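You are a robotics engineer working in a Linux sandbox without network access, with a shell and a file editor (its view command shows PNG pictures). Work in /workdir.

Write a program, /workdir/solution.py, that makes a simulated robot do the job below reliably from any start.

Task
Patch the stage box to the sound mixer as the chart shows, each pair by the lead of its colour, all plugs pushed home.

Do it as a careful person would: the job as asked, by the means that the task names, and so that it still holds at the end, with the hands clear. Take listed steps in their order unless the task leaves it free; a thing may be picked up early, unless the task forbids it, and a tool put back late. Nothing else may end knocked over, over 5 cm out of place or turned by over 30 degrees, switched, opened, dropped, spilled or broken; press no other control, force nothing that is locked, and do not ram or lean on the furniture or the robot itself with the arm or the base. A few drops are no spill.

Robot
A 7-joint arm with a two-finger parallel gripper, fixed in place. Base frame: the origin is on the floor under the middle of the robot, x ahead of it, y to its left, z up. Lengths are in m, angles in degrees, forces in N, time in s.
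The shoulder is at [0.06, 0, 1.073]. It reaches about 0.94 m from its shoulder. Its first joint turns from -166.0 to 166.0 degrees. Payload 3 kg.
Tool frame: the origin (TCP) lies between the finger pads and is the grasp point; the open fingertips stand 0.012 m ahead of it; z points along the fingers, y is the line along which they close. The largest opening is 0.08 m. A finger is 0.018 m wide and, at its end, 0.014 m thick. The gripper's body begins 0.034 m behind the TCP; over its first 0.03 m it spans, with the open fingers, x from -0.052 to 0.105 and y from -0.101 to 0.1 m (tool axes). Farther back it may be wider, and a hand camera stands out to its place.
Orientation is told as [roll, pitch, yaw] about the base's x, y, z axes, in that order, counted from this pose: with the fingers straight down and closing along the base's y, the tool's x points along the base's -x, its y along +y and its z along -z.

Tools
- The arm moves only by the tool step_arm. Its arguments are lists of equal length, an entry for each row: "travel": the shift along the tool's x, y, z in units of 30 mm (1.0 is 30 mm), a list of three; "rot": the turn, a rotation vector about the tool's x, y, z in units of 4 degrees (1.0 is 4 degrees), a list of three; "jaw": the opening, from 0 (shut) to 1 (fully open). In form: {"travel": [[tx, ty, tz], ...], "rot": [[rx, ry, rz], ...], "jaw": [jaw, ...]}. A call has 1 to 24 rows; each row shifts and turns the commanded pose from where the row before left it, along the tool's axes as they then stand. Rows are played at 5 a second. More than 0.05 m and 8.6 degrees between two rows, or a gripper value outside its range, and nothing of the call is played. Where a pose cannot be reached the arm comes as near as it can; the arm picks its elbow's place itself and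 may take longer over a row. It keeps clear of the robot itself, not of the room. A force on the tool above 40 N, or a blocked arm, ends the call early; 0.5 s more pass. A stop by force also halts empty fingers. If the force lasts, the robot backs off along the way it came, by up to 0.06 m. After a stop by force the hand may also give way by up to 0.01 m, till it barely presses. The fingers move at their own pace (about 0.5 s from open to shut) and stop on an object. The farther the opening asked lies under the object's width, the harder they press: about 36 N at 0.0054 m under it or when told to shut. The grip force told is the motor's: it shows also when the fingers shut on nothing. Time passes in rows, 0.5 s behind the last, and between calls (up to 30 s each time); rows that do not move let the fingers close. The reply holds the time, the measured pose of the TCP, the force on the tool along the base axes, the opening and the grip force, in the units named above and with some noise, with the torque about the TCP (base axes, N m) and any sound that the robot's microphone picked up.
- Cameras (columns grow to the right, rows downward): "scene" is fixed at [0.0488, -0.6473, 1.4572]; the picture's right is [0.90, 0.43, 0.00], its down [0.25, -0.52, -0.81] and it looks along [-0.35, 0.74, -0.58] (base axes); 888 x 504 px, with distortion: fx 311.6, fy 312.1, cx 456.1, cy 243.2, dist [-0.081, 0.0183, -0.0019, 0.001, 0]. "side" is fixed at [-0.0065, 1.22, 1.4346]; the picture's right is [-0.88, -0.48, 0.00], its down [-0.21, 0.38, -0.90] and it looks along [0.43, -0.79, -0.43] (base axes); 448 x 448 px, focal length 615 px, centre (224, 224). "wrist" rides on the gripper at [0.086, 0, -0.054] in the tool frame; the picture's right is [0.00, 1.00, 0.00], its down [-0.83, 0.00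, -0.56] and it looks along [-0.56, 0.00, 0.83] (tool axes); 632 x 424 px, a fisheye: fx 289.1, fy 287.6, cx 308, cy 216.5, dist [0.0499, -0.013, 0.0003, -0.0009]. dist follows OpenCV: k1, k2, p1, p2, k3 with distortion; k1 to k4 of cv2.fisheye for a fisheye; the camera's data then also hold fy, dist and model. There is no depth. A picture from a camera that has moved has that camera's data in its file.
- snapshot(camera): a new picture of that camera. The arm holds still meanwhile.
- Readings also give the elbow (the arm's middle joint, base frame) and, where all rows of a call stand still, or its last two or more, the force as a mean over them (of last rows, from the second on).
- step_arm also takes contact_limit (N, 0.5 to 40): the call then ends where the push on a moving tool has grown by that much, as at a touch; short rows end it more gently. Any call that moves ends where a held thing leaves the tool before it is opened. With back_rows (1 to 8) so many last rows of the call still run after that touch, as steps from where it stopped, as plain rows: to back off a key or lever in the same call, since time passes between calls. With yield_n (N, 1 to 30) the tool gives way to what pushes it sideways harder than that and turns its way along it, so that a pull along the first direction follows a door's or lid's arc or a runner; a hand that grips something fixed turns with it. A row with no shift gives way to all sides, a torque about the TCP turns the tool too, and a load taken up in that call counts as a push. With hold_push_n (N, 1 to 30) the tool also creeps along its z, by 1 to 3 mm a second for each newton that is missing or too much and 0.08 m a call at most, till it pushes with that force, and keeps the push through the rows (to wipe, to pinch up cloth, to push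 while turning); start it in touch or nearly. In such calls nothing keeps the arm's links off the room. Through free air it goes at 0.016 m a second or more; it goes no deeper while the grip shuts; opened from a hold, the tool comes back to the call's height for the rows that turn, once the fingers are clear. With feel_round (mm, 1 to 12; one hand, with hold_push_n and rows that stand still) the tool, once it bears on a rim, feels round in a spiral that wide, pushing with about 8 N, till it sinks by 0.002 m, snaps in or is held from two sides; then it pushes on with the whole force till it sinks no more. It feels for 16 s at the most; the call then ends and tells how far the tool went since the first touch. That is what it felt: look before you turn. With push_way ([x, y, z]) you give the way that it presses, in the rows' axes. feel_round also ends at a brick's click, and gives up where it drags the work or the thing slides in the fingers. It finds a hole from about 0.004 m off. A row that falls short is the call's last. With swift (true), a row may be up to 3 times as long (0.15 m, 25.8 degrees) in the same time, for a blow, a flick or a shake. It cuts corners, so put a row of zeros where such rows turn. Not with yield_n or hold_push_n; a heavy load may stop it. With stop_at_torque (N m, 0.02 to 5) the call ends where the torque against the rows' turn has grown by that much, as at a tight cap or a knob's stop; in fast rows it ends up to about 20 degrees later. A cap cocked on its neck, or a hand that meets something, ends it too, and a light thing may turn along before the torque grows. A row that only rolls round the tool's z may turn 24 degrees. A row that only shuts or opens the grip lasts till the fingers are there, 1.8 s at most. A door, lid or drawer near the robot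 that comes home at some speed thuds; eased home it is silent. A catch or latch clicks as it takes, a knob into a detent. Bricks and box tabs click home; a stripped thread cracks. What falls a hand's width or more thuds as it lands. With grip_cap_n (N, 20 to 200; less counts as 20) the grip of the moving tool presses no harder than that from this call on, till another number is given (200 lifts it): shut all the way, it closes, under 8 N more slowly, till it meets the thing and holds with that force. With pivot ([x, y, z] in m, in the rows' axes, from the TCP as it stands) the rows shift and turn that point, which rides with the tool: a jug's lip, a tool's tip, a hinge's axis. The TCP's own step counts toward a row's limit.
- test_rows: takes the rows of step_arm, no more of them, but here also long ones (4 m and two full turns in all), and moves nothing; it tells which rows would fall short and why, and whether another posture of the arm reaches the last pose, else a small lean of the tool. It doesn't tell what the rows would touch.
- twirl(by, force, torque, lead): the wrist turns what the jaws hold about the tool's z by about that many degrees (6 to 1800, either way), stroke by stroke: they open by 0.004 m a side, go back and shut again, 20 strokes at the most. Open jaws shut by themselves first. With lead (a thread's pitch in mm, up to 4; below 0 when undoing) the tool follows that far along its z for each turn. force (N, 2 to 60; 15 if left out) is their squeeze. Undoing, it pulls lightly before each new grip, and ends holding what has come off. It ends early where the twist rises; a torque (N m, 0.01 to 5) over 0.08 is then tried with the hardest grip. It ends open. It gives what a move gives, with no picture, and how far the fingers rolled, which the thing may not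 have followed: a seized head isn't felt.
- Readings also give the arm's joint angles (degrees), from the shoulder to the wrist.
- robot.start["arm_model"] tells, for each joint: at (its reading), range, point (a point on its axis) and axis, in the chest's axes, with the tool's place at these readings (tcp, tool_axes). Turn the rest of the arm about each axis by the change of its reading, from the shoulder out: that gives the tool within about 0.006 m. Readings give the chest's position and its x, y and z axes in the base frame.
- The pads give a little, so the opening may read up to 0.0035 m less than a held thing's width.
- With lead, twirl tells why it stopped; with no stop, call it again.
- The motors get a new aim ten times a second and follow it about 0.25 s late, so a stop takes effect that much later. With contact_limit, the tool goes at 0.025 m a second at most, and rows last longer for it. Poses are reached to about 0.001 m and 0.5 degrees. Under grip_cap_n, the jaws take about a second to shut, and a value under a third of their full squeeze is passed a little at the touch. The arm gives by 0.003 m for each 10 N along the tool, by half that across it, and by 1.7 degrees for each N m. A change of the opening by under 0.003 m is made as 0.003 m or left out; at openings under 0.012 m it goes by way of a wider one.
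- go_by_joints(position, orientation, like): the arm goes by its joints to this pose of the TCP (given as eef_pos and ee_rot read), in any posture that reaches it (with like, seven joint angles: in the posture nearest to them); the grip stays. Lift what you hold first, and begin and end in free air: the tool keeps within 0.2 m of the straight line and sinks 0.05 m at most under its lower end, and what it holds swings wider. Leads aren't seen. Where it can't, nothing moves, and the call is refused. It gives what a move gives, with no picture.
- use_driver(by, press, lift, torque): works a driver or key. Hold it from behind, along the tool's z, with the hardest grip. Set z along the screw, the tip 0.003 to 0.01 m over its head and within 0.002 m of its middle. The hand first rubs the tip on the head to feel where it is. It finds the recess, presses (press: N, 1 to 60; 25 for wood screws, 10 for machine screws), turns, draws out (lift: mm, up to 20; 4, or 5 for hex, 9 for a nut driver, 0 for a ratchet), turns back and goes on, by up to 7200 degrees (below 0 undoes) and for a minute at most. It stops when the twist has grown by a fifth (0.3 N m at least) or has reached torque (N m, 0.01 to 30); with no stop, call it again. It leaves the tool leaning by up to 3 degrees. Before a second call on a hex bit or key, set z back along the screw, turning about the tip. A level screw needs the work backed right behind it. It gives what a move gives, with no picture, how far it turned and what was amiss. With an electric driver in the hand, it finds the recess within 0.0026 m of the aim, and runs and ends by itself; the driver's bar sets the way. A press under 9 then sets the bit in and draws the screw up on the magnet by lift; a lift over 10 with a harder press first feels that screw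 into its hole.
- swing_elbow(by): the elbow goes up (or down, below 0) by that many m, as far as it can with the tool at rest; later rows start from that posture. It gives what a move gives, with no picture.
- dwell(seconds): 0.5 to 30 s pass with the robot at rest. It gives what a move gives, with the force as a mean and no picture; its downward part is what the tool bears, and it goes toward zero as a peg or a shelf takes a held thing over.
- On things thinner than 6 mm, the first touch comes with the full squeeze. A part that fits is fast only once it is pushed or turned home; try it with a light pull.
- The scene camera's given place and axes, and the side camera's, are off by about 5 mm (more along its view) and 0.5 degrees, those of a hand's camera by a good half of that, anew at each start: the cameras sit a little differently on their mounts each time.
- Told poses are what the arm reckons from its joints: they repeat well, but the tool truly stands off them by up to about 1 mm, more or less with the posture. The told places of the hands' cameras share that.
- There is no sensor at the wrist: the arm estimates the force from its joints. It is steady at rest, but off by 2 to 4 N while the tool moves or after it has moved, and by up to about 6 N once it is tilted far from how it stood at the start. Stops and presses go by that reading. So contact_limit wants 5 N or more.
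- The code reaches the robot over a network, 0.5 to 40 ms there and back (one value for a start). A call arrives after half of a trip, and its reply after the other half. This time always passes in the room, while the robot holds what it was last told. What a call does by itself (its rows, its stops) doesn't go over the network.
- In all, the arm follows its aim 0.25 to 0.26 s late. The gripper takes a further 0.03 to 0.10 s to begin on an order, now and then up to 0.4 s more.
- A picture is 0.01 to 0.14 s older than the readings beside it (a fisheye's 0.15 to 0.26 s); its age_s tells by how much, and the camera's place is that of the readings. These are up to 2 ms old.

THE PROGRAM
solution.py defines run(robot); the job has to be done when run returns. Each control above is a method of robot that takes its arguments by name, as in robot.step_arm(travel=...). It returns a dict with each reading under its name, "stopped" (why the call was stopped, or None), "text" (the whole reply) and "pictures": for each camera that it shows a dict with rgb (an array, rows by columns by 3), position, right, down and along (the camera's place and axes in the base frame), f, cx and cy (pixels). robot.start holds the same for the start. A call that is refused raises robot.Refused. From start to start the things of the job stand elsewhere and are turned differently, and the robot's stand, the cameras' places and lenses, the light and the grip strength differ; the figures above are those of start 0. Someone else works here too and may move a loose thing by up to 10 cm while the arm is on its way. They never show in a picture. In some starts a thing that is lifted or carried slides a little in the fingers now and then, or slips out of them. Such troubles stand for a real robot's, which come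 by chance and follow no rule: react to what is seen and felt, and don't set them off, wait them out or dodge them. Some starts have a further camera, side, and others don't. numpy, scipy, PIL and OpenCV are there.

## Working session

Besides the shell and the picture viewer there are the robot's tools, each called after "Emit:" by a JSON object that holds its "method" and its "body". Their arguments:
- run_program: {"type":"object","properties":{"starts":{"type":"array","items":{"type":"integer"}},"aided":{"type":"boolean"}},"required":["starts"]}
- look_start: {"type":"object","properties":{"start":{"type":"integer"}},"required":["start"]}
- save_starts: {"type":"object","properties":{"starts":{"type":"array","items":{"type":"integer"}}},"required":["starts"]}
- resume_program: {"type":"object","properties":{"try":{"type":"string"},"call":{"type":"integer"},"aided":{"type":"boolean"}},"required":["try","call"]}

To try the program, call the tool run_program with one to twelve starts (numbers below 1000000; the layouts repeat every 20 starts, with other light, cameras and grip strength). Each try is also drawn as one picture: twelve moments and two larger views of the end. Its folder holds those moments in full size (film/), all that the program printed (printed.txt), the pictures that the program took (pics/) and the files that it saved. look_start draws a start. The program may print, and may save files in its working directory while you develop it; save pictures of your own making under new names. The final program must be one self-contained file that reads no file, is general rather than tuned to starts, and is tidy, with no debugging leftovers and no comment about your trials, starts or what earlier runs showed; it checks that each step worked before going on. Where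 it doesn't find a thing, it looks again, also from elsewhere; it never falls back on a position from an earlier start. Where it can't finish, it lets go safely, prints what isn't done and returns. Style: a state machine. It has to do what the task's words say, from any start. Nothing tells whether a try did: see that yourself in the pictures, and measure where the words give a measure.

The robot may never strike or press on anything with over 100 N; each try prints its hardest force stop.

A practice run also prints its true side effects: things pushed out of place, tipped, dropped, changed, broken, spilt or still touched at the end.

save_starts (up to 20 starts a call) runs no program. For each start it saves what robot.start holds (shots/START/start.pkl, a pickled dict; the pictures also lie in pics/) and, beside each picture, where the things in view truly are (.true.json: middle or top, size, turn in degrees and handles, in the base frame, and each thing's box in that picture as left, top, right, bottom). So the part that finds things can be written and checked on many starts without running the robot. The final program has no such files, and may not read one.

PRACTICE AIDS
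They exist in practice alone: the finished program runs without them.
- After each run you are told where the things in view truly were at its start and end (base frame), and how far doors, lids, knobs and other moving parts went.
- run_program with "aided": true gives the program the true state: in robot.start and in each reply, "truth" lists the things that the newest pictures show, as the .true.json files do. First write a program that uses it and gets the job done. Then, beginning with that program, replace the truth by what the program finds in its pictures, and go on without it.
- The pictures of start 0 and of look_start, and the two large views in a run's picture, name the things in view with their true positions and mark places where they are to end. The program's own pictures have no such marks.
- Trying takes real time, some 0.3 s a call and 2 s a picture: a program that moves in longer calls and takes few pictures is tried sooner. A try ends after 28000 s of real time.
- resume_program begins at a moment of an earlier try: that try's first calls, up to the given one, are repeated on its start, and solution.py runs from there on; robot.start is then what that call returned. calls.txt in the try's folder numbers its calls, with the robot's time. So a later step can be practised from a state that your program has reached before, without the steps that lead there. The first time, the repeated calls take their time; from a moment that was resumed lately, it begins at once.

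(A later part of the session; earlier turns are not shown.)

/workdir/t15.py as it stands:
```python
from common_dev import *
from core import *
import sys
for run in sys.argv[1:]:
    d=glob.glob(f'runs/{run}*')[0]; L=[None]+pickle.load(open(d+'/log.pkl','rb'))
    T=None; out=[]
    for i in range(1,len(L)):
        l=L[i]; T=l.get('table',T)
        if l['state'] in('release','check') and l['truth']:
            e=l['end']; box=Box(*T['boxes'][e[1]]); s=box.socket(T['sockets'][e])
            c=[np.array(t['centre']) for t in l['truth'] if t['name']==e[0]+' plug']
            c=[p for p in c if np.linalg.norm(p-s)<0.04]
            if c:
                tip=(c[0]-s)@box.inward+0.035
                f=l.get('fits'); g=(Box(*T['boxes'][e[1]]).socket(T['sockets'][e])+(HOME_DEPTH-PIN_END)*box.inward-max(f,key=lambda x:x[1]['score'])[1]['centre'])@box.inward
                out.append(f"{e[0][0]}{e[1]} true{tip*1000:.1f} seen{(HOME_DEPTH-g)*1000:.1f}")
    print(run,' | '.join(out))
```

```bash
cd /workdir && python3 t15.py 013_start21 013_start25 013_start26 013_start27 013_start28 013_start29 013_start30 013_start31 | sed 's/true//g; s/ seen/\//g'; grep -A60 "^insert ('orange', 1)" runs/013_start27/trace.txt | grep -E "^[a-z]|push|gap|track" | cut -c1-220; grep -A60 "^inspect" runs/013_start27/trace.txt | grep -E "^[a-z]|push|gap|track" | cut -c1-220; grep -h "left the tool\|SHORT\|untwist" runs/013*/trace.txt | cut -c1-160
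```

```text
013_start21 y1 31.7/31.6 | r1 29.3/29.9 | w0 31.0/32.8 | b0 31.5/31.0 | w1 30.0/30.7 | g1 30.6/30.5 | g0 30.6/30.7 | y0 31.2/31.6 | b1 30.1/30.0 | r0 30.6/31.0
013_start25 y1 31.4/31.5 | r1 30.7/30.4 | w0 30.7/30.5 | b0 30.4/29.5 | w1 30.7/30.9 | g1 30.6/30.4 | g0 32.2/32.1 | y0 33.2/33.8 | b1 30.8/30.8 | r0 30.7/31.2
013_start26 y1 29.8/30.2 | r1 29.8/29.8 | w0 30.2/31.3 | b0 30.0/30.3 | w1 30.5/31.5 | g1 30.5/30.7 | g0 30.6/30.7 | b1 29.8/30.5 | y0 30.4/31.3 | r0 30.9/31.3
013_start27 y1 30.7/30.1 | w0 30.1/30.9 | r1 30.2/30.7 | b0 29.8/30.1 | w1 30.5/31.2 | g1 30.1/30.0 | g0 30.2/30.6 | y0 30.5/30.4 | b1 31.1/31.3 | r0 30.8/29.3
013_start28 y1 30.8/29.8 | r1 30.2/30.1 | w0 30.8/30.7 | b0 30.7/30.9 | w1 29.0/29.3 | g1 30.6/31.0 | g0 30.7/29.0 | y0 32.0/30.7 | b1 30.8/30.6 | r0 31.5/31.6
013_start29 y1 30.7/30.1 | r1 30.4/30.1 | w0 30.2/32.4 | b0 30.1/29.9 | w1 30.2/31.0 | g1 30.6/30.6 | g0 30.7/31.4 | y0 30.6/31.6 | b1 30.4/30.2 | r0 30.4/31.3
013_start30 y1 30.4/30.6 | r1 30.5/31.5 | w0 30.3/31.9 | b0 29.8/30.9 | w1 29.9/31.7 | g1 30.0/31.3 | g0 30.0/29.9 | y0 30.3/30.8 | b1 29.4/30.6 | r0 31.2/32.8
013_start31 y1 30.2/29.9 | r1 30.5/30.0 | w0 30.1/31.2 | b0 29.8/29.8 | w1 29.4/30.4 | g1 29.8/30.4 | g0 29.6/30.4 | y0 30.1/30.7 | b1 30.1/30.3 | r0 30.5/29.7
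insert ('orange', 1) call570 t735
  push from 19.3 way 14.2: 1.2/14 2.2/16 2.9/17 3.4/19 5.4/17 6.8/18 6.8/20 7.9/20 9.5/20 11.3/19 11.7/20 13.1/20 13.9/21 15.0/19 grip 30.7
release ('orange', 1) call586 t750
check ('orange', 1) call588 t753
  gap ('orange', 1) -2.8 heard=
press ('orange', 1) call590 t755
  push from 0.0 way 4.0: 1.4/4 2.0/5 2.0/9 2.0/14 2.1/17 4.1/15 grip 2.6
release ('orange', 1) call601 t766
check ('orange', 1) call603 t768
  gap ('orange', 1) -4.0 heard=
scan  call605 t770
  track [[4.0, -0.4], [3.5, -13.9]]
choose  call612 t777
move_aside ('red', 0) call612 t777
let_go ('red', 0) call621 t794
scan  call623 t796
choose  call630 t804
pick_up ('red', 0) call630 t804
carry ('red', 0) call638 t816
aim ('red', 0) call640 t823
insert ('red', 0) call643 t825
  push from 21.1 way 12.4: 1.0/10 2.4/10 3.1/10 4.3/10 6.2/10 7.7/10* 8.9/10 8.8/12 8.9/15 grip 31.0
release ('red', 0) call654 t837
check ('red', 0) call656 t840
  gap ('red', 0) 1.2 heard=snap
scan  call658 t842
inspect ('red', 0) call658 t842
inspect ('red', 0) call658 t842
  gap ('green', 0) -0.1 heard=snap
  gap ('red', 0) -0.3 heard=snap
  gap ('yellow', 0) -0.2 heard=snap
  gap ('blue', 0) 0.2 heard=snap
  gap ('orange', 0) 0.6 heard=snap
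  gap ('white', 0) -0.1 heard=snap
  gap ('red', 1) 0.3 heard=snap
  gap ('white', 1) -0.3 heard=snap
  gap ('yellow', 1) -0.7 heard=snap
  gap ('blue', 1) 0.9 heard=snap
  gap ('green', 1) 0.5 heard=snap
  gap ('orange', 1) 9.6 heard=snap
check ('orange', 1) call677 t858
  gap ('orange', 1) 9.7 heard=snap
press ('orange', 1) call679 t859
  push from 0.0 way 13.7: 1.3/1 1.4/5 1.5/8 1.6/12 2.0/16 2.8/15 3.7/16 4.5/17 6.1/17 7.4/15 9.0/15 9.4/17 10.9/16 11.0/19 13.2/16 14.4/17 grip 0.0
release ('orange', 1) call700 t878
check ('orange', 1) call702 t880
  gap ('orange', 1) -3.4 heard=
scan  call704 t882
inspect ('orange', 1) call704 t882
  gap ('green', 0) -0.1 heard=
  gap ('red', 0) 0.0 heard=
  gap ('yellow', 0) -0.6 heard=
  gap ('blue', 0) 0.4 heard=
  gap ('orange', 0) 0.8 heard=
  gap ('white', 0) -0.0 heard=
  track [[2.4, -0.9], [2.2, -10.1]]
  gap ('red', 1) 0.1 heard=
  gap ('white', 1) -0.2 heard=
  gap ('yellow', 1) -0.4 heard=
  gap ('blue', 1) -0.3 heard=
  gap ('green', 1) 0.1 heard=
  gap ('orange', 1) 6.4 heard=
wind_up ('orange', 1) call723 t900
  call12 t12 {} F[1.1, -1.2, -0.8] op0.08 rot[-0.4, -20.7, 69.4] heard=None stop=None SHORT
  untwist [28.7, 30.5, -0.5, 103.5, -154.5, -32.4, 118.9] [27.0, 13.5, 11.3, 137.7, 35.9, 13.4, -65.5] 6.3 None
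  untwist [125.3, -2.7, -80.7, 133.9, -28.0, 33.7, 60.5] [64.1, -0.5, -19.6, 134.1, -23.9, 32.9, 57.5] 3.6 None
  untwist [33.2, 21.4, 45.2, 107.1, -8.1, 70.8, 34.0] [62.0, 16.1, 13.1, 107.2, 3.3, 70.5, 25.8] 1.6 None
  untwist [78.0, 11.0, -45.4, 118.0, 4.5, 69.1, -17.6] [41.5, 8.0, -7.5, 117.9, -2.4, 69.1, -12.5] 1.8 None
  untwist [-28.1, 34.2, 66.5, 112.4, -29.0, 39.3, -20.8] [27.6, 15.5, 5.7, 113.2, 18.3, 36.6, -51.5] 2.4 None
  untwist [115.1, 25.7, -51.0, 109.8, 5.2, 41.6, 51.4] [79.1, 17.5, -11.6, 109.2, -18.6, 43.6, 66.5] 1.9 None
  call75 t99 {} F[-0.9, -0.9, -1.8] op0.0 rot[-0.2, -0.1, 35.7] heard=None stop=stopped in row 19: the held thing left the tool; the commanded pose is now the m
  untwist [-48.3, 41.8, 80.7, 119.4, -38.8, 43.9, -24.2] [9.3, 9.8, 17.4, 120.9, 19.8, 38.1, -63.3] 2.6 None
  untwist [122.2, 15.4, -57.4, 121.8, -5.7, 39.0, 61.5] [83.9, 9.1, -17.8, 121.1, -21.1, 41.2, 72.1] 1.9 None
  untwist [-30.8, 32.1, 67.8, 115.2, -27.5, 38.1, -21.6] [27.1, 13.5, 5.6, 116.0, 18.9, 35.9, -52.1] 2.4 None
  untwist [107.5, 32.7, -45.3, 97.9, 7.1, 47.9, 56.4] [75.8, 24.9, -7.7, 97.4, -18.5, 49.5, 71.6] 1.8 None
  call601 t766 {} F[2.2, -0.9, 1.5] op0.0106 rot[-0.1, -3.9, 38.5] heard=None stop=stopped in row 3: the held thing left the tool; the commanded pose is now the
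  untwist [-22.9, 32.6, 65.0, 112.1, -23.0, 40.7, -32.0] [26.1, 15.7, 11.2, 112.5, 17.5, 39.5, -58.5] 2.3 None
  untwist [93.2, -4.0, -55.3, 133.6, -10.0, 48.2, 83.3] [52.5, -2.3, -14.8, 133.7, -6.4, 47.7, 80.7] 3.1 None
  untwist [21.4, 13.6, 50.3, 119.5, -8.9, 50.3, -57.5] [65.6, 8.8, 4.3, 119.7, 4.3, 49.9, -66.7] 2.0 None
  untwist [-62.6, 37.1, 93.8, 135.3, -41.5, 37.7, -10.3] [50.3, -2.8, -19.1, 137.1, 20.9, 31.2, -54.1] 4.0 None
  untwist [138.0, 21.6, -96.9, 137.5, 18.1, 30.3, 24.6] [28.0, -2.9, 12.0, 137.4, -21.4, 30.9, 52.8] 4.2 None
  call298 t400 {} F[1.3, -0.9, -0.2] op0.0122 rot[-0.1, -10.3, 30.1] heard=None stop=stopped in row 15: the held thing left the tool; the commanded pose is now 
  untwist [33.3, 5.9, 54.1, 126.8, -2.2, 47.3, -52.2] [81.2, 3.7, 5.7, 126.4, 3.4, 47.7, -56.1] 2.2 None
  untwist [70.2, 8.6, -41.7, 119.8, 2.0, 68.5, -16.3] [39.6, 6.5, -10.2, 119.8, -2.6, 68.5, -12.7] 1.7 None
```

Emit:
{"method": "run_program", "body": {"starts": [32,33,34,35,36,37,38,39], "aided": true}}

```text
start 32: the program ran to its end; ended at 781 s after 631 calls; force stops 0; side effects: none; picture: runs/014_start32/film.png
truly, at the start (base frame, m): red lead middle [0.506, 0.218, 0.743]; red plug middle [0.501, 0.508, 0.747], turned -179.0 degrees; red plug middle [0.513, -0.072, 0.747], turned 2.0 degrees; yellow lead middle [0.428, 0.119, 0.743]; yellow plug middle [0.436, 0.409, 0.747], turned 177.0 degrees; yellow plug middle [0.421, -0.171, 0.747], turned 1.0 degrees; green lead middle [0.6, 0.258, 0.743]; green plug middle [0.623, 0.548, 0.747], turned 175.0 degrees; green plug middle [0.579, -0.031, 0.747], turned -4.0 degrees; blue lead middle [0.489, 0.13, 0.743]; blue plug middle [0.489, 0.42, 0.747], turned 10.0 degrees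; blue plug middle [0.489, -0.16, 0.747], turned 178.0 degrees; white lead middle [0.565, 0.058, 0.743]; white plug middle [0.558, 0.348, 0.747], turned 10.0 degrees; white plug middle [0.572, -0.232, 0.747], turned 14.0 degrees; orange lead middle [0.458, 0.229, 0.743]
truly, at the end (base frame, m): red lead middle [0.506, 0.261, 0.758]; red plug middle [0.627, 0.421, 0.78], turned -91.0 degrees; red plug middle [0.646, 0.08, 0.78], turned -162.0 degrees; yellow lead middle [0.496, 0.257, 0.76]; yellow plug middle [0.627, 0.381, 0.78], turned 87.0 degrees; yellow plug middle [0.655, 0.119, 0.78], turned 79.0 degrees; green lead middle [0.509, 0.194, 0.756]; green plug middle [0.627, 0.341, 0.78], turned -90.0 degrees; green plug middle [0.629, 0.001, 0.78], turned -104.0 degrees; blue lead middle [0.491, 0.136, 0.758]; blue plug middle [0.627, 0.301, 0.78], turned 52.0 degrees; blue plug middle [0.621, -0.038, 0.78], turned -104.0 degrees; white lead middle [0.497, 0.119, 0.754]; white plug middle [0.627, 0.261, 0.78], turned -88.0 degrees; white plug middle [0.638, 0.041, 0.78], turned -102.0 degrees; orange lead middle [0.478, 0.082, 0.758]
All leads are plugged in as the chart shows.
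dry0 y1 dro1 o0 r1 mow0 w0 b0 mog1 w1 g1 mog0 g0 y0 b1 o1 r0 | pics 106 calls 631 cpu 37

start 33: the program ran to its end; ended at 939 s after 733 calls; force stops 0; side effects: none; picture: runs/014_start33/film.png
truly, at the start (base frame, m): red lead middle [0.287, 0.576, 0.743]; red plug middle [0.074, 0.773, 0.747], turned -133.0 degrees; red plug middle [0.502, 0.381, 0.747], turned 49.0 degrees; yellow lead middle [0.438, 0.378, 0.745]; yellow plug middle [0.203, 0.54, 0.747], turned 46.0 degrees; yellow plug middle [0.661, 0.2, 0.747], turned -139.0 degrees; green lead middle [0.338, 0.591, 0.745]; green plug middle [0.146, 0.805, 0.747], turned -132.0 degrees; green plug middle [0.481, 0.342, 0.747], turned 18.0 degrees; blue lead middle [0.392, 0.417, 0.743]; blue plug middle [0.2, 0.634, 0.747], turned 47.0 degrees; blue plug middle [0.585, 0.201, 0.747], turned -140.0 degrees; white lead middle [0.483, 0.469, 0.743]; white plug middle [0.263, 0.658, 0.747], turned 50.0 degrees; white plug middle [0.704, 0.281, 0.747], turned 123.0 degrees; orange lead middle [0.296, 0.471, 0.743]
truly, at the end (base frame, m): red lead middle [0.292, 0.578, 0.759]; red plug middle [0.259, 0.777, 0.78], turned -39.0 degrees; red plug middle [0.504, 0.55, 0.78], turned -52.0 degrees; yellow lead middle [0.279, 0.566, 0.759]; yellow plug middle [0.29, 0.752, 0.78], turned 140.0 degrees; yellow plug middle [0.478, 0.581, 0.78], turned 130.0 degrees; green lead middle [0.339, 0.553, 0.764]; green plug middle [0.321, 0.727, 0.78], turned 140.0 degrees; green plug middle [0.555, 0.488, 0.78], turned 130.0 degrees; blue lead middle [0.373, 0.483, 0.758]; blue plug middle [0.352, 0.701, 0.78], turned -23.0 degrees; blue plug middle [0.581, 0.458, 0.78], turned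 -53.0 degrees; white lead middle [0.395, 0.474, 0.754]; white plug middle [0.383, 0.676, 0.78], turned -37.0 degrees; white plug middle [0.53, 0.519, 0.78], turned -50.0 degrees; orange lead middle [0.404, 0.442, 0.757]
All leads are plugged in as the chart shows.
dro1 moo0 o0 dry0 dry0 y1 mor1 mor1 mor1 r1 mow0 w0 b0 w1 g1 mog0 g0 y0 b1 o1 pro1 r0 pro1 | pics 125 calls 733 cpu 44

start 34: the program ran to its end; ended at 1118 s after 844 calls; force stops 0; side effects: none; picture: runs/014_start34/film.png
truly, at the start (base frame, m): red lead middle [0.321, 0.435, 0.744]; red plug middle [0.112, 0.63, 0.747], turned -140.0 degrees; red plug middle [0.573, 0.303, 0.747], turned -11.0 degrees; yellow lead middle [0.265, 0.326, 0.743]; yellow plug middle [0.062, 0.533, 0.747], turned -137.0 degrees; yellow plug middle [0.47, 0.121, 0.747], turned 47.0 degrees; green lead middle [0.376, 0.466, 0.743]; green plug middle [0.169, 0.668, 0.747], turned -134.0 degrees; green plug middle [0.586, 0.266, 0.747], turned 48.0 degrees; blue lead middle [0.401, 0.315, 0.743]; blue plug middle [0.197, 0.52, 0.747], turned 49.0 degrees; blue plug middle [0.615, 0.118, 0.747], turned -136.0 degrees; white lead middle [0.423, 0.356, 0.743]; white plug middle [0.207, 0.549, 0.747], turned 52.0 degrees; white plug middle [0.638, 0.161, 0.747], turned -139.0 degrees; orange lead middle [0.311, 0.356, 0.743]
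truly, at the end (base frame, m): red lead middle [0.326, 0.428, 0.757]; red plug middle [0.247, 0.645, 0.78], turned 139.0 degrees; red plug middle [0.496, 0.418, 0.78], turned 140.0 degrees; yellow lead middle [0.274, 0.426, 0.758]; yellow plug middle [0.277, 0.619, 0.78], turned 137.0 degrees; yellow plug middle [0.465, 0.443, 0.78], turned 143.0 degrees; green lead middle [0.336, 0.41, 0.758]; green plug middle [0.307, 0.592, 0.78], turned 136.0 degrees; green plug middle [0.557, 0.366, 0.78], turned -43.0 degrees; blue lead middle [0.386, 0.354, 0.756]; blue plug middle [0.337, 0.566, 0.78], turned 134.0 degrees; blue plug middle [0.588, 0.34, 0.78], turned -45.0 degrees; white lead middle [0.413, 0.361, 0.754]; white plug middle [0.367, 0.539, 0.78], turned -37.0 degrees; white plug middle [0.526, 0.392, 0.78], turned -40.0 degrees; orange lead middle [0.401, 0.341, 0.761]
All leads are plugged in as the chart shows.
dry0 y1 dro1 moo0 o0 mow0 w0 mor1 mor1 mor1 mor1 b0 w1 g0 mor1 mor1 mor1 mog1 g1 y0 mor1 b1 o1 pro1 r0 r1 pro1 | pics 137 calls 844 cpu 50

start 35: the program ran to its end; ended at 1168 s after 892 calls; force stops 0; side effects: none; picture: runs/014_start35/film.png
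truly, at the start (base frame, m): red lead middle [0.383, 0.578, 0.744]; red plug middle [0.211, 0.811, 0.747], turned -144.0 degrees; red plug middle [0.588, 0.376, 0.747], turned 52.0 degrees; yellow lead middle [0.415, 0.315, 0.743]; yellow plug middle [0.215, 0.526, 0.747], turned -138.0 degrees; yellow plug middle [0.615, 0.106, 0.747], turned 46.0 degrees; green lead middle [0.38, 0.586, 0.743]; green plug middle [0.165, 0.78, 0.747], turned -133.0 degrees; green plug middle [0.61, 0.411, 0.747], turned 58.0 degrees; blue lead middle [0.411, 0.428, 0.743]; blue plug middle [0.198, 0.625, 0.747], turned 78.0 degrees; blue plug middle [0.594, 0.206, 0.747], turned -154.0 degrees; white lead middle [0.506, 0.387, 0.743]; white plug middle [0.321, 0.61, 0.747], turned -140.0 degrees; white plug middle [0.693, 0.167, 0.747], turned 37.0 degrees; orange lead middle [0.333, 0.435, 0.743]
truly, at the end (base frame, m): red lead middle [0.339, 0.523, 0.757]; red plug middle [0.295, 0.729, 0.78], turned 132.0 degrees; red plug middle [0.563, 0.49, 0.78], turned 127.0 degrees; yellow lead middle [0.328, 0.52, 0.76]; yellow plug middle [0.329, 0.707, 0.78], turned 131.0 degrees; yellow plug middle [0.539, 0.522, 0.78], turned 138.0 degrees; green lead middle [0.389, 0.468, 0.756]; green plug middle [0.356, 0.677, 0.78], turned -46.0 degrees; green plug middle [0.611, 0.426, 0.78], turned 137.0 degrees; blue lead middle [0.413, 0.434, 0.76]; blue plug middle [0.383, 0.648, 0.78], turned 111.0 degrees; blue plug middle [0.635, 0.394, 0.78], turned -56.0 degrees; white lead middle [0.417, 0.422, 0.756]; white plug middle [0.41, 0.618, 0.78], turned -45.0 degrees; white plug middle [0.587, 0.458, 0.78], turned -55.0 degrees; orange lead middle [0.446, 0.383, 0.758]
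Not done: the red lead is not home in the stage box.
dry0 y1 dro1 o0 mow0 w0 mor1 r1 b0 mog1 mog1 mog1 w1 g1 g0! g0 y0 b1 o1 mor0 r0 mor0 mor0 mor0 | pics 184 calls 892 cpu 74

start 36: the program ran to its end; ended at 792 s after 610 calls; force stops 0; side effects: none; picture: runs/014_start36/film.png
truly, at the start (base frame, m): red lead middle [0.279, 0.461, 0.743]; red plug middle [0.078, 0.67, 0.747], turned -136.0 degrees; red plug middle [0.481, 0.254, 0.747], turned 45.0 degrees; yellow lead middle [0.285, 0.312, 0.743]; yellow plug middle [0.074, 0.51, 0.747], turned -135.0 degrees; yellow plug middle [0.497, 0.115, 0.747], turned 49.0 degrees; green lead middle [0.319, 0.508, 0.743]; green plug middle [0.114, 0.713, 0.747], turned -135.0 degrees; green plug middle [0.526, 0.304, 0.747], turned 46.0 degrees; blue lead middle [0.334, 0.378, 0.743]; blue plug middle [0.126, 0.581, 0.747], turned 54.0 degrees; blue plug middle [0.541, 0.176, 0.747], turned -136.0 degrees; white lead middle [0.428, 0.349, 0.743]; white plug middle [0.227, 0.559, 0.747], turned 52.0 degrees; white plug middle [0.628, 0.14, 0.747], turned 56.0 degrees; orange lead middle [0.248, 0.408, 0.743]
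truly, at the end (base frame, m): red lead middle [0.266, 0.449, 0.758]; red plug middle [0.223, 0.65, 0.78], turned -40.0 degrees; red plug middle [0.487, 0.426, 0.78], turned 140.0 degrees; yellow lead middle [0.262, 0.43, 0.758]; yellow plug middle [0.252, 0.623, 0.78], turned -37.0 degrees; yellow plug middle [0.458, 0.453, 0.78], turned 166.0 degrees; green lead middle [0.333, 0.399, 0.757]; green plug middle [0.282, 0.597, 0.78], turned -40.0 degrees; green plug middle [0.547, 0.373, 0.78], turned 139.0 degrees; blue lead middle [0.359, 0.362, 0.758]; blue plug middle [0.312, 0.57, 0.78], turned -22.0 degrees; blue plug middle [0.577, 0.346, 0.78], turned -44.0 degrees; white lead middle [0.375, 0.397, 0.757]; white plug middle [0.342, 0.543, 0.78], turned -37.0 degrees; white plug middle [0.517, 0.399, 0.78], turned -41.0 degrees; orange lead middle [0.398, 0.315, 0.757]
All leads are plugged in as the chart shows.
dry0 y1 dro1 o0 r1 mow0 w0 b0 mog1 w1 g1 mog0 g0 y0 b1 o1 r0 | pics 104 calls 610 cpu 34

start 37: the program ran to its end; ended at 903 s after 724 calls; force stops 0; side effects: none; picture: runs/014_start37/film.png
truly, at the start (base frame, m): red lead middle [0.404, 0.531, 0.743]; red plug middle [0.198, 0.735, 0.747], turned -135.0 degrees; red plug middle [0.612, 0.329, 0.747], turned 46.0 degrees; yellow lead middle [0.4, 0.413, 0.743]; yellow plug middle [0.197, 0.62, 0.747], turned -138.0 degrees; yellow plug middle [0.604, 0.207, 0.747], turned 56.0 degrees; green lead middle [0.464, 0.61, 0.744]; green plug middle [0.274, 0.829, 0.747], turned -139.0 degrees; green plug middle [0.616, 0.368, 0.747], turned 8.0 degrees; blue lead middle [0.481, 0.402, 0.743]; blue plug middle [0.278, 0.609, 0.747], turned 54.0 degrees; blue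 plug middle [0.681, 0.192, 0.747], turned -139.0 degrees; white lead middle [0.553, 0.485, 0.743]; white plug middle [0.328, 0.668, 0.747], turned -137.0 degrees; white plug middle [0.778, 0.302, 0.747], turned 52.0 degrees; orange lead middle [0.328, 0.511, 0.744]
truly, at the end (base frame, m): red lead middle [0.392, 0.562, 0.759]; red plug middle [0.363, 0.764, 0.78], turned -53.0 degrees; red plug middle [0.613, 0.515, 0.78], turned 136.0 degrees; yellow lead middle [0.381, 0.547, 0.758]; yellow plug middle [0.387, 0.732, 0.78], turned -45.0 degrees; yellow plug middle [0.587, 0.545, 0.78], turned 134.0 degrees; green lead middle [0.443, 0.506, 0.757]; green plug middle [0.411, 0.7, 0.78], turned 125.0 degrees; green plug middle [0.666, 0.455, 0.78], turned 133.0 degrees; blue lead middle [0.47, 0.462, 0.757]; blue plug middle [0.435, 0.668, 0.78], turned -16.0 degrees; blue plug middle [0.691, 0.424, 0.78], turned -51.0 degrees; white lead middle [0.492, 0.498, 0.757]; white plug middle [0.459, 0.636, 0.78], turned -50.0 degrees; white plug middle [0.64, 0.485, 0.78], turned -49.0 degrees; orange lead middle [0.5, 0.409, 0.758]
All leads are plugged in as the chart shows.
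dry0 moy1 dro1 o0 y1 mor1 r1 mow0 w0 b0 mog1 w1 g1 mog0 g0 prg0 y0 b1 prb1 o1 r0 | pics 120 calls 724 cpu 40

start 38: the program ran to its end; ended at 845 s after 631 calls; force stops 0; side effects: none; picture: runs/014_start38/film.png
truly, at the start (base frame, m): red lead middle [0.405, 0.518, 0.745]; red plug middle [0.232, 0.75, 0.747], turned 32.0 degrees; red plug middle [0.552, 0.273, 0.747], turned -141.0 degrees; yellow lead middle [0.421, 0.381, 0.743]; yellow plug middle [0.215, 0.585, 0.747], turned -139.0 degrees; yellow plug middle [0.628, 0.178, 0.747], turned 54.0 degrees; green lead middle [0.504, 0.536, 0.743]; green plug middle [0.3, 0.741, 0.747], turned -135.0 degrees; green plug middle [0.71, 0.332, 0.747], turned 46.0 degrees; blue lead middle [0.552, 0.386, 0.743]; blue plug middle [0.332, 0.575, 0.747], turned 63.0 degrees; blue plug middle [0.772, 0.198, 0.747], turned -134.0 degrees; white lead middle [0.487, 0.481, 0.743]; white plug middle [0.294, 0.698, 0.747], turned 40.0 degrees; white plug middle [0.658, 0.249, 0.747], turned -145.0 degrees; orange lead middle [0.376, 0.507, 0.743]
truly, at the end (base frame, m): red lead middle [0.388, 0.525, 0.756]; red plug middle [0.342, 0.74, 0.78], turned 135.0 degrees; red plug middle [0.593, 0.498, 0.78], turned 139.0 degrees; yellow lead middle [0.373, 0.514, 0.757]; yellow plug middle [0.372, 0.714, 0.78], turned -38.0 degrees; yellow plug middle [0.563, 0.524, 0.78], turned 172.0 degrees; green lead middle [0.464, 0.498, 0.754]; green plug middle [0.403, 0.689, 0.78], turned -40.0 degrees; green plug middle [0.653, 0.444, 0.78], turned -43.0 degrees; blue lead middle [0.474, 0.443, 0.757]; blue plug middle [0.433, 0.663, 0.78], turned -30.0 degrees; blue plug middle [0.683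, 0.418, 0.78], turned -43.0 degrees; white lead middle [0.502, 0.491, 0.765]; white plug middle [0.464, 0.637, 0.78], turned -40.0 degrees; white plug middle [0.623, 0.471, 0.78], turned -41.0 degrees; orange lead middle [0.509, 0.401, 0.757]
All leads are plugged in as the chart shows.
dry0 y1 dro1 o0! o0! moo0 o0 r1 mow0 w0 b0 w1 mog1 g1 mog0 g0 y0 b1 o1 r0 | pics 113 calls 631 cpu 38

start 39: the program ran to its end; ended at 834 s after 642 calls; force stops 0; side effects: none; picture: runs/014_start39/film.png
truly, at the start (base frame, m): red lead middle [0.357, 0.532, 0.743]; red plug middle [0.159, 0.744, 0.747], turned -137.0 degrees; red plug middle [0.557, 0.322, 0.747], turned 44.0 degrees; yellow lead middle [0.326, 0.409, 0.743]; yellow plug middle [0.122, 0.615, 0.747], turned -137.0 degrees; yellow plug middle [0.53, 0.203, 0.747], turned 47.0 degrees; green lead middle [0.39, 0.577, 0.743]; green plug middle [0.196, 0.793, 0.747], turned -138.0 degrees; green plug middle [0.585, 0.362, 0.747], turned 43.0 degrees; blue lead middle [0.405, 0.419, 0.743]; blue plug middle [0.198, 0.623, 0.747], turned -137.0 degrees; blue plug middle [0.611, 0.215, 0.747], turned -139.0 degrees; white lead middle [0.492, 0.499, 0.743]; white plug middle [0.286, 0.703, 0.747], turned 54.0 degrees; white plug middle [0.698, 0.295, 0.747], turned 57.0 degrees; orange lead middle [0.309, 0.494, 0.743]
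truly, at the end (base frame, m): red lead middle [0.323, 0.524, 0.758]; red plug middle [0.289, 0.734, 0.78], turned -40.0 degrees; red plug middle [0.535, 0.498, 0.78], turned 142.0 degrees; yellow lead middle [0.314, 0.515, 0.758]; yellow plug middle [0.321, 0.709, 0.78], turned -33.0 degrees; yellow plug middle [0.509, 0.529, 0.78], turned 144.0 degrees; green lead middle [0.377, 0.478, 0.756]; green plug middle [0.353, 0.685, 0.78], turned -36.0 degrees; green plug middle [0.586, 0.437, 0.78], turned 136.0 degrees; blue lead middle [0.409, 0.436, 0.758]; blue plug middle [0.385, 0.66, 0.78], turned 54.0 degrees; blue plug middle [0.612, 0.406, 0.78], turned -52.0 degrees; white lead middle [0.45, 0.438, 0.754]; white plug middle [0.416, 0.636, 0.78], turned 140.0 degrees; white plug middle [0.56, 0.467, 0.78], turned -49.0 degrees; orange lead middle [0.438, 0.399, 0.758]
All leads are plugged in as the chart shows.
dry0 y1 dro1 o0 mor1 r1 mow0 w0 b0 mog1 mow1 w1 g1 mog0 g0 y0 b1 o1 r0 | pics 110 calls 642 cpu 38
```

```bash
cd /workdir && cat > t18.py <<'E'
import sys,re,glob,numpy as np
for run in sys.argv[1:]:
  for d in sorted(glob.glob(f'runs/{run}*')):
    out=[];cur=None
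    for l in open(d+'/trace.txt'):
        m=re.match(r"(insert|press) \('(\w)\w+', (\d)\)",l)
        if m: cur=('P' if m[1]=='press' else '')+m[2]+m[3]
        if 'push from' in l:
            st=re.findall(r"(-?[\d.]+)/(-?\d+)(\*?)",l.split(':')[1]); k=[i for i,s in enumerate(st) if s[2]]
            e=k[0]+1 if k else len(st)
            out.append(f"{cur}:{np.median([int(s[1]) for s in st[max(0,e-4):e]]):.0f}{'' if k else '!'}")
    print(d[5:].replace('_start','/'),' '.join(out))
E
python3 t18.py 012 013 014; for s in 33 34; do grep -A400 "^insert ('orange', 1)" runs/014_start$s/trace.txt | grep -E "^(press|insert)|push|gap \('orange', 1|track" | cut -c1-220; done; grep -A400 "^insert ('red', 0)" runs/014_start35/trace.txt | grep -E "^(press|insert|move)|push|gap \('red', 0|track" | cut -c1-220 | head -20
```

```text
012/0 y1:8 o0:14 r1:8 w0:9 b0:10 w1:11 g1:10 g0:15 y0:10 b1:12 o1:9 r0:7
012/2 y1:22 o0:13 r1:12 w0:18 b0:18 w1:12 g1:17 g0:19 y0:11 b1:10 o1:14 r0:10
012/3 y1:10 o0:12 r1:14 w0:15 b0:10 w1:11 g1:16 g0:9 y0:8 b1:8 o1:10 r0:12
012/4 y1:10 o0:17 r1:8 w0:10 b0:13 w1:8 g1:16 g0:10 y0:10 b1:10 o1:16 r0:12
013/21 o0:11 y1:22 r1:16 w0:15 b0:12 w1:10 g1:10 g0:12 y0:12 b1:10 o1:11 r0:12
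013/25 y1:18 o0:14 r1:11 w0:10 b0:15 w1:10 g1:21 g0:20 y0:15 b1:19 o1:15 r0:12
013/26 y1:10 o0:13 r1:14 w0:15 b0:10 w1:13 g1:11 g0:8 b1:12 y0:12 o1:8 r0:10
013/27 y1:16 o0:19 w0:8 r1:15 b0:18 w1:8 g1:18 g0:9 y0:10 b1:16 o1:20! Po1:14! r0:10 Po1:16!
013/28 y1:10 o0:16 r1:11 w0:10 b0:10 w1:19 g1:11 g0:15 y0:18 b1:10 o1:13 r0:8
013/29 y1:10 o0:9 r1:10 w0:11 b0:17 w1:12 g1:11 g0:10 y0:11 b1:16 o1:10 r0:9
013/30 y1:15 o0:10 r1:22 w0:12 b0:12 w1:11 g1:16 g0:14 y0:13 b1:10 o1:11 r0:10
013/31 y1:8 o0:10 r1:13 w0:13 b0:10 w1:9 g1:10 g0:15 y0:8 b1:11 o1:10 r0:10
014/32 y1:16 o0:10 r1:8 w0:10 b0:9 w1:8 g1:15 g0:17 y0:18 b1:9 o1:10 r0:9
014/33 o0:15 y1:10 r1:11 w0:10 b0:13 w1:11 g1:13 g0:15 y0:12 b1:10 o1:18! Po1:16! r0:12 Po1:18!
014/34 y1:21 o0:10 w0:11 b0:20 w1:10 g0:18 g1:17 y0:12 b1:10 o1:22! Po1:17! r0:9 r1:13 Po1:17!
014/35 y1:12 o0:11 w0:15 r1:10 b0:10 w1:10 g1:13 g0:22 y0:17 b1:18 o1:10 r0:20!
014/36 y1:9 o0:9 r1:10 w0:10 b0:11 w1:14 g1:12 g0:14 y0:18 b1:14 o1:9 r0:12
014/37 o0:16 y1:16 r1:18 w0:9 b0:14 w1:14 g1:14 g0:18! Pg0:17 y0:9 b1:18! Pb1:20 o1:17 r0:12
014/38 y1:15 o0:12 r1:12 w0:11 b0:12 w1:14 g1:14 g0:14 y0:13 b1:12 o1:13 r0:17
014/39 y1:10 o0:8 r1:11 w0:10 b0:14 w1:16 g1:10 g0:8 y0:10 b1:10 o1:13 r0:10
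insert ('orange', 1) call594 t792
  push from 19.4 way 14.1: 0.5/14 1.3/17 3.4/14 3.7/18 5.5/19 5.7/18 7.1/17 8.3/17 9.4/18 10.9/18 11.9/17 13.9/15 13.9/19 14.9/19 grip 21.7
  gap ('orange', 1) -0.8 heard=
press ('orange', 1) call614 t812
  push from 0.0 way 4.0: 0.9/2 1.2/3 1.4/6 1.5/11 1.7/13 2.0/16 3.3/16 4.3/16 grip 2.6
  gap ('orange', 1) -3.7 heard=
  track [[3.0, 0.1], [2.8, -9.9]]
insert ('red', 0) call654 t864
  push from 19.8 way 13.7: 1.5/12 2.8/12 3.8/13 5.1/12 6.4/12 7.7/13 8.6/12 10.1/13* 10.8/13 11.5/16 12.7/16 grip 21.5
  track [[-0.8, -2.5], [-0.8, 0.6]]
  gap ('orange', 1) 5.2 heard=snap
  gap ('orange', 1) 5.3 heard=snap
press ('orange', 1) call692 t899
  push from 0.0 way 9.3: 1.1/3 1.1/5 1.3/8 1.3/13 1.4/16 3.0/15 3.6/18 4.4/17 5.5/18 6.8/18 8.3/16 9.4/17 grip 0.0
  gap ('orange', 1) -1.6 heard=
  track [[2.0, 0.2], [1.9, -5.9]]
  gap ('orange', 1) 3.1 heard=
insert ('orange', 1) call658 t917
  push from 18.7 way 14.8: 0.0/5 0.0/9 0.0/12 0.3/15 0.9/17 1.4/19 1.8/20 3.7/18 4.0/21 5.8/19 7.9/18 8.2/21 10.0/19 10.2/21 11.4/21 11.4/22 13.9/20 14.1/23 16.0/21 grip 41.2
  gap ('orange', 1) -3.6 heard=
press ('orange', 1) call683 t940
  push from 0.0 way 4.0: 1.1/3 1.7/4 1.8/8 1.8/10 2.0/13 2.0/17 2.8/18 4.9/17 grip 1.4
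  gap ('orange', 1) -5.6 heard=
  track [[3.7, -0.3], [3.2, -14.3]]
insert ('red', 0) call723 t990
  push from 21.6 way 11.9: 0.4/9 1.9/9 3.8/7 4.0/9 5.4/9 6.1/9 8.4/9* 8.8/10 9.7/13 9.7/15 grip 41.4
insert ('red', 1) call762 t1041
  push from 20.0 way 13.5: 1.5/14 2.7/14 4.3/12 5.3/13 6.4/13 7.7/12 8.6/13 10.3/13* 10.5/16 10.6/20 10.6/23 grip 41.0
  gap ('orange', 1) 8.0 heard=snap
  gap ('orange', 1) 8.5 heard=snap
press ('orange', 1) call800 t1076
  push from 0.0 way 12.5: 1.1/3 1.2/4 1.4/7 1.4/10 1.5/16 2.9/15 2.9/17 4.5/17 6.3/16 6.9/17 8.9/16 9.5/17 9.5/19 11.5/17 12.6/17 grip 0.0
  gap ('orange', 1) -3.3 heard=
  track [[2.1, -0.8], [2.0, -8.2]]
  gap ('orange', 1) 5.4 heard=
insert ('red', 0) call645 t871
  push from 18.3 way 15.2: 0.0/5 0.0/8 0.0/11 0.1/14 0.6/17 1.2/18 1.9/18 4.1/16 5.1/15 5.6/18 6.3/18 8.0/16 9.1/17 9.9/19 10.5/21 10.9/22 13.0/19 13.7/18 15.0/20 16.7/20 grip 42.6
  gap ('red', 0) None heard=
  track [[-4.7, -14.6], [-5.2, -0.7]]
  track [[0.1, 1.1], [0.1, 0.7]]
  track [[-0.6, -1.6], [-0.6, -1.6]]
move_aside ('red', 0) call699 t928
  track [[0.2, 0.8], [0.2, 1.2]]
move_aside ('red', 0) call730 t968
  track [[0.2, 1.0], [0.2, 1.0]]
  track [[-0.4, -1.3], [-0.4, -1.3]]
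  track [[-0.5, -0.8], [-0.5, -0.8]]
move_aside ('red', 0) call788 t1041
  track [[0.4, 0.9], [0.4, 0.9]]
  track [[0.7, 0.3], [0.7, 0.3]]
  track [[-0.2, -1.0], [-0.2, -1.0]]
  track [[-0.2, -1.0], [-0.2, -1.0]]
  track [[-0.4, -0.4], [-0.4, -0.9]]
  track [[0.7, 0.4], [0.7, 0.4]]
  track [[-0.1, -1.2], [-0.1, -1.2]]
```

```bash
cd /workdir && cp solution.py keep_debug_014.py && sed -n 570,576p runs/013_start27/calls.txt | cut -c1-160; sed -n 658,663p runs/014_start34/calls.txt | cut -c1-160;  cat > exp_push.py <<'E'
import numpy as np
from scipy.spatial.transform import Rotation
DOWN = 0.003
def run(robot):
    r = robot.start
    def ax(r): return Rotation.from_euler("xyz", r["ee_rot"], degrees=True).as_matrix() @ np.diag([-1., 1, -1])
    yaw = np.radians(r["ee_rot"][2]); inw = np.array([np.cos(yaw), np.sin(yaw), 0]); left = np.array([-inw[1], inw[0], 0]); up = np.array([0, 0, 1.])
    B = np.array([inw, left, up]); p0 = np.array(r["eef_pos"])
    def truth():
        x = robot.snapshot(camera="wrist")
        return [(t['name'], np.round(B @ (np.array(t['centre']) - p0) * 1000, 1).tolist()) for t in x.get('truth', []) if 'plug' in t['name'] and np.linalg.norm(np.array(t['centre']) - p0) < 0.1]
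    def go(d, n=1):
        nonlocal r
        r = robot.step_arm(travel=[(ax(r).T @ d / n / 0.03).tolist()] * n, rot=[[0, 0, 0]] * n, jaw=[0] * n)
        p = B @ (np.array(r["eef_pos"]) - p0) * 1000; F = B @ np.array(r["wrist_force"])
        return f"{p[0]:.1f},{p[2]:.1f}/{-F[0]:.0f},{F[1]:.0f},{F[2]:.0f}{'*' if r.get('heard') else ''}{'S' if r['stopped'] else ''}"
    print(truth())
    print(go(-up * DOWN, 2))
    out = []; after = 0
    for k in range(18):
        out.append(go(0.0012 * inw)); after += after > 0 or '*' in out[-1]
        if after == 3: break
    print(' '.join(out)); print(r['opening'], r['grip_force'], r['ee_rot']); print(truth())
E
cp exp_push.py solution.py
```

```text
570 735.1 s step_arm
571 738.4 s step_arm
572 740.3 s step_arm
573 741.0 s step_arm
574 741.8 s step_arm
575 742.5 s step_arm
576 743.2 s step_arm
658 916.7 s step_arm
659 919.8 s step_arm
660 921.9 s step_arm
661 922.6 s step_arm
662 923.4 s step_arm
663 924.1 s step_arm
```

Emit:
{"method": "resume_program", "body": {"try": "013_start27", "call": 572, "aided": true}}

```text
start 27: the program ran to its end; ended at 754 s after 21 calls; force stops 0; side effects: pb orange b is still touched; picture: runs/015_start27/film.png
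truly, at the start (base frame, m): red lead middle [0.4, 0.561, 0.744]; red plug middle [0.243, 0.804, 0.747], turned -147.0 degrees; red plug middle [0.528, 0.304, 0.747], turned -1.0 degrees; yellow lead middle [0.385, 0.346, 0.743]; yellow plug middle [0.174, 0.545, 0.747], turned -135.0 degrees; yellow plug middle [0.597, 0.148, 0.747], turned 49.0 degrees; green lead middle [0.419, 0.518, 0.744]; green plug middle [0.2, 0.708, 0.747], turned -133.0 degrees; green plug middle [0.636, 0.326, 0.747], turned 48.0 degrees; blue lead middle [0.528, 0.376, 0.743]; blue plug middle [0.314, 0.56, 0.749], turned 125.0 degrees; blue plug middle [0.757, 0.202, 0.747], turned 54.0 degrees; white lead middle [0.481, 0.416, 0.744]; white plug middle [0.26, 0.589, 0.748], turned 75.0 degrees; white plug middle [0.682, 0.209, 0.747], turned -132.0 degrees; orange lead middle [0.352, 0.468, 0.743]
truly, at the end (base frame, m): red lead middle [0.381, 0.536, 0.75]; red plug middle [0.258, 0.782, 0.747], turned 30.0 degrees; red plug middle [0.585, 0.467, 0.78], turned 135.0 degrees; yellow lead middle [0.358, 0.501, 0.759]; yellow plug middle [0.368, 0.696, 0.78], turned 46.0 degrees; yellow plug middle [0.558, 0.496, 0.78], turned 140.0 degrees; green lead middle [0.421, 0.472, 0.761]; green plug middle [0.394, 0.666, 0.78], turned 131.0 degrees; green plug middle [0.639, 0.408, 0.78], turned 132.0 degrees; blue lead middle [0.452, 0.421, 0.757]; blue plug middle [0.42, 0.636, 0.78], turned -43.0 degrees; blue plug middle [0.666, 0.379, 0.78], turned -50.0 degrees; white lead middle [0.419, 0.425, 0.756]; white plug middle [0.447, 0.606, 0.78], turned -47.0 degrees; white plug middle [0.612, 0.437, 0.78], turned -48.0 degrees; orange lead middle [0.474, 0.372, 0.759]
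[('green plug', [22.4, 81.1, -8.6]), ('blue plug', [21.8, 40.5, -8.6])]
0.1,-0.1/17,4,11
0.6,-0.3/19,3,12 1.0,-0.4/20,3,13 3.0,-0.6/20,2,12 3.3,-0.5/21,1,11 4.9,-0.5/19,2,10 6.4,-0.7/19,-0,10 7.6,-0.6/19,1,10 7.6,-0.6/21,1,11 9.6,-0.9/20,2,11 11.7,-0.6/18,1,9 12.1,-0.8/21,-0,10 13.0,-0.7/21,-0,10 13.4,-0.7/23,0,10 15.3,-0.7/20,-3,10 15.8,-0.8/20,-2,9 16.7,-0.9/22,-2,10 18.3,-0.9/22,-2,8 19.6,-1.1/22,-3,8
0.0129 31.2 [-0.3, -3.5, 39.4]
[('green plug', [31.4, 76.4, -8.6]), ('blue plug', [34.2, 36.9, -8.6])]
```

```bash
cd /workdir && cat > exp_head.py <<'E'
import numpy as np
from scipy.spatial.transform import Rotation
class X:
    def __init__(s, robot):
        s.robot = robot; s.r = r = robot.start
        yaw = np.radians(r["ee_rot"][2]); s.inw = np.array([np.cos(yaw), np.sin(yaw), 0]); s.left = np.array([-s.inw[1], s.inw[0], 0]); s.up = np.array([0, 0, 1.])
        s.B = np.array([s.inw, s.left, s.up]); s.p0 = np.array(r["eef_pos"]); s.t0 = None; s.jaw = 0
    def ax(s): return Rotation.from_euler("xyz", s.r["ee_rot"], degrees=True).as_matrix() @ np.diag([-1., 1, -1])
    def truth(s):
        x = s.robot.snapshot(camera="wrist"); T = {}
        for t in x['truth']:
            if 'plug' in t['name'] and np.linalg.norm(np.array(t['centre']) - s.p0) < 0.11: T[t['name'][0]] = s.B @ (np.array(t['centre']) - s.p0) * 1000
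        if s.t0 is None: s.t0 = T; print({k: np.round(v, 1).tolist() for k, v in T.items()})
        box = 2 * (T['y'] - s.t0['y']) - (T['g'] - s.t0['g'])
        return f"[in {(T['r'] - s.t0['r'] - box)[0]:.1f} box {box[0]:.1f}]"
    def rows(s, ds, rots=None, **o):
        rots = rots or [0] * len(ds)
        s.r = r = s.robot.step_arm(travel=[(s.ax().T @ (np.array(d) @ s.B) / 30).tolist() for d in ds], rot=[(s.ax().T @ s.up * a / 4).tolist() for a in rots], jaw=[s.jaw] * len(ds), **o)
        p = s.B @ (np.array(r["eef_pos"]) - s.p0) * 1000; F = s.B @ np.array(r["wrist_force"])
        return f"{p[0]:.1f},{p[2]:.1f}/{-F[0]:.0f},{F[1]:.0f},{F[2]:.0f}{'*' if r.get('heard') else ''}{'S' if r['stopped'] else ''}"
    def go(s, a, l=0, u=0, n=1, turn=0): return s.rows([[a / n, l / n, u / n]] * n, [turn / n] * n)
E
cat exp_head.py > solution.py; cat >> solution.py <<'E'
def run(robot):
    x = X(robot); print(x.truth())
    for k in range(5): print(x.go(1.2), end=' ')
    print(x.truth()); print(x.rows([[0,0,0]]*24), x.rows([[0,0,0]]*24), x.truth())
    for k in range(3): print(x.go(1.2), x.go(1.2), x.truth(), end=' ')
    print('\ndown')
    for k in range(3):
        print(x.go(0, 0, -2.5, 2), x.go(1.2), x.go(1.2), x.go(1.2), x.truth())
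    print(x.r['opening'], x.r['ee_rot'])
E
sed -n 645,648p runs/014_start35/calls.txt
```

```text
645 871.2 s step_arm
646 874.5 s step_arm
647 876.6 s step_arm
648 877.3 s step_arm
```

Emit:
{"method": "resume_program", "body": {"try": "014_start35", "call": 647, "aided": true}}

```text
start 35: the program ran to its end; ended at 904 s after 34 calls; force stops 0; side effects: pb red a is still touched; picture: runs/016_start35/film.png
truly, at the start (base frame, m): red lead middle [0.383, 0.578, 0.744]; red plug middle [0.211, 0.811, 0.747], turned -144.0 degrees; red plug middle [0.588, 0.376, 0.747], turned 52.0 degrees; yellow lead middle [0.415, 0.315, 0.743]; yellow plug middle [0.215, 0.526, 0.747], turned -138.0 degrees; yellow plug middle [0.615, 0.106, 0.747], turned 46.0 degrees; green lead middle [0.38, 0.586, 0.743]; green plug middle [0.165, 0.78, 0.747], turned -133.0 degrees; green plug middle [0.61, 0.411, 0.747], turned 58.0 degrees; blue lead middle [0.411, 0.428, 0.743]; blue plug middle [0.198, 0.625, 0.747], turned 78.0 degrees; blue plug middle [0.594, 0.206, 0.747], turned -154.0 degrees; white lead middle [0.506, 0.387, 0.743]; white plug middle [0.321, 0.61, 0.747], turned -140.0 degrees; white plug middle [0.693, 0.167, 0.747], turned 37.0 degrees; orange lead middle [0.333, 0.435, 0.743]
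truly, at the end (base frame, m): red lead middle [0.339, 0.522, 0.756]; red plug middle [0.294, 0.728, 0.78], turned 132.0 degrees; red plug middle [0.563, 0.49, 0.78], turned 127.0 degrees; yellow lead middle [0.328, 0.519, 0.76]; yellow plug middle [0.329, 0.706, 0.78], turned 131.0 degrees; yellow plug middle [0.539, 0.522, 0.78], turned 138.0 degrees; green lead middle [0.389, 0.467, 0.756]; green plug middle [0.356, 0.676, 0.78], turned -46.0 degrees; green plug middle [0.611, 0.426, 0.78], turned 137.0 degrees; blue lead middle [0.413, 0.433, 0.76]; blue plug middle [0.383, 0.647, 0.78], turned 111.0 degrees; blue plug middle [0.635, 0.394, 0.78], turned -56.0 degrees; white lead middle [0.417, 0.421, 0.756]; white plug middle [0.41, 0.617, 0.78], turned -45.0 degrees; white plug middle [0.587, 0.458, 0.78], turned -55.0 degrees; orange lead middle [0.446, 0.382, 0.758]
{'r': [11.1, -0.5, -9.9], 'y': [24.2, -40.5, -8.9], 'g': [23.8, -80.8, -8.9]}
[in 0.0 box 0.0]
0.0,0.0/5,-1,1 0.0,0.0/8,-2,2 0.0,0.0/11,-2,2 0.1,0.1/14,-3,3 0.6,0.1/16,-4,3 [in 1.4 box 0.0]
0.6,0.0/16,-4,3 0.7,0.0/16,-4,3 [in 1.4 box 0.0]
1.5,-0.1/17,-3,6 2.2,-0.2/18,-4,6 [in 2.9 box -0.7] 3.8,-0.2/17,-3,3 5.1,-0.1/17,-1,4 [in 2.8 box 2.9] 5.6,0.0/19,-1,4 7.1,0.2/19,-0,6 [in 2.8 box 5.0] 
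down
7.1,0.2/19,-1,10 7.3,0.1/22,-2,11 8.6,-0.2/22,-0,8 9.6,0.0/21,1,8 [in 2.1 box 7.8]
9.6,-0.1/24,-1,13 10.4,-0.2/24,-0,14 11.8,-0.1/25,0,12 11.8,-0.1/27,-0,13 [in 4.2 box 7.9]
13.8,-0.4/22,0,15 14.2,-0.5/27,-2,16 14.5,-0.5/29,-2,17 16.0,-0.5/26,1,17 [in 2.1 box 12.8]
0.0128 [0.1, -3.8, 45.6]
```

```bash
cd /workdir && cat exp_head.py > solution.py; cat >> solution.py <<'E'
def run(robot):
    x = X(robot); x.truth()
    print(x.go(0, 0, -7, 4))
    out = []
    for k in range(18):
        out.append(x.go(1.2))
        if '*' in out[-1]: break
    print(' '.join(out), x.truth(), x.r['opening'], x.r['ee_rot'])
E
```

```text
(no output)
```

Emit:
{"method": "resume_program", "body": {"try": "014_start35", "call": 647, "aided": true}}

```text
start 35: the program ran to its end; ended at 891 s after 21 calls; force stops 0; side effects: pb red a is still touched; picture: runs/017_start35/film.png
truly, at the start (base frame, m): red lead middle [0.383, 0.578, 0.744]; red plug middle [0.211, 0.811, 0.747], turned -144.0 degrees; red plug middle [0.588, 0.376, 0.747], turned 52.0 degrees; yellow lead middle [0.415, 0.315, 0.743]; yellow plug middle [0.215, 0.526, 0.747], turned -138.0 degrees; yellow plug middle [0.615, 0.106, 0.747], turned 46.0 degrees; green lead middle [0.38, 0.586, 0.743]; green plug middle [0.165, 0.78, 0.747], turned -133.0 degrees; green plug middle [0.61, 0.411, 0.747], turned 58.0 degrees; blue lead middle [0.411, 0.428, 0.743]; blue plug middle [0.198, 0.625, 0.747], turned 78.0 degrees; blue plug middle [0.594, 0.206, 0.747], turned -154.0 degrees; white lead middle [0.506, 0.387, 0.743]; white plug middle [0.321, 0.61, 0.747], turned -140.0 degrees; white plug middle [0.693, 0.167, 0.747], turned 37.0 degrees; orange lead middle [0.333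, 0.435, 0.743]
truly, at the end (base frame, m): red lead middle [0.338, 0.521, 0.756]; red plug middle [0.293, 0.726, 0.779], turned 131.0 degrees; red plug middle [0.563, 0.49, 0.78], turned 127.0 degrees; yellow lead middle [0.328, 0.519, 0.76]; yellow plug middle [0.329, 0.705, 0.78], turned 131.0 degrees; yellow plug middle [0.539, 0.522, 0.78], turned 138.0 degrees; green lead middle [0.389, 0.467, 0.756]; green plug middle [0.356, 0.676, 0.78], turned -46.0 degrees; green plug middle [0.611, 0.426, 0.78], turned 137.0 degrees; blue lead middle [0.413, 0.433, 0.76]; blue plug middle [0.383, 0.646, 0.78], turned 112.0 degrees; blue plug middle [0.635, 0.394, 0.78], turned -56.0 degrees; white lead middle [0.417, 0.421, 0.756]; white plug middle [0.41, 0.617, 0.78], turned -45.0 degrees; white plug middle [0.587, 0.458, 0.78], turned -55.0 degrees; orange lead middle [0.447, 0.382, 0.758]
{'r': [11.1, -0.5, -9.9], 'y': [24.2, -40.5, -8.9], 'g': [23.8, -80.8, -8.9]}
-0.1,-0.3/5,-4,11
-0.1,-0.3/10,-6,14 -0.1,-0.3/14,-7,15 -0.1,-0.3/17,-6,16 -0.1,-0.3/20,-7,17 0.0,-0.3/23,-8,17 0.7,-0.7/26,-6,17 2.2,-0.8/22,-3,14 3.7,-1.0/22,-4,15 3.7,-1.0/23,-4,15 5.5,-0.9/23,-4,14 6.4,-0.9/24,-4,15 7.1,-1.1/25,-2,16 8.9,-1.4/22,1,16 9.4,-1.4/26,-2,17 10.9,-1.3/25,-0,16 10.9,-1.3/27,-1,16 12.6,-1.7/25,0,13 14.3,-1.6/24,1,12 [in 1.5 box 11.4] 0.0128 [0.0, -3.8, 45.6]
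```

```bash
cd /workdir && cat exp_head.py > solution.py; cat >> solution.py <<'E'
def run(robot):
    x = X(robot); x.truth()
    print(x.rows([[30, 0, 0], [-15, 0, 0]]), x.r['text'][:0], x.truth(), x.r['opening'], x.r['ee_rot'])
E
```

```text
(no output)
```

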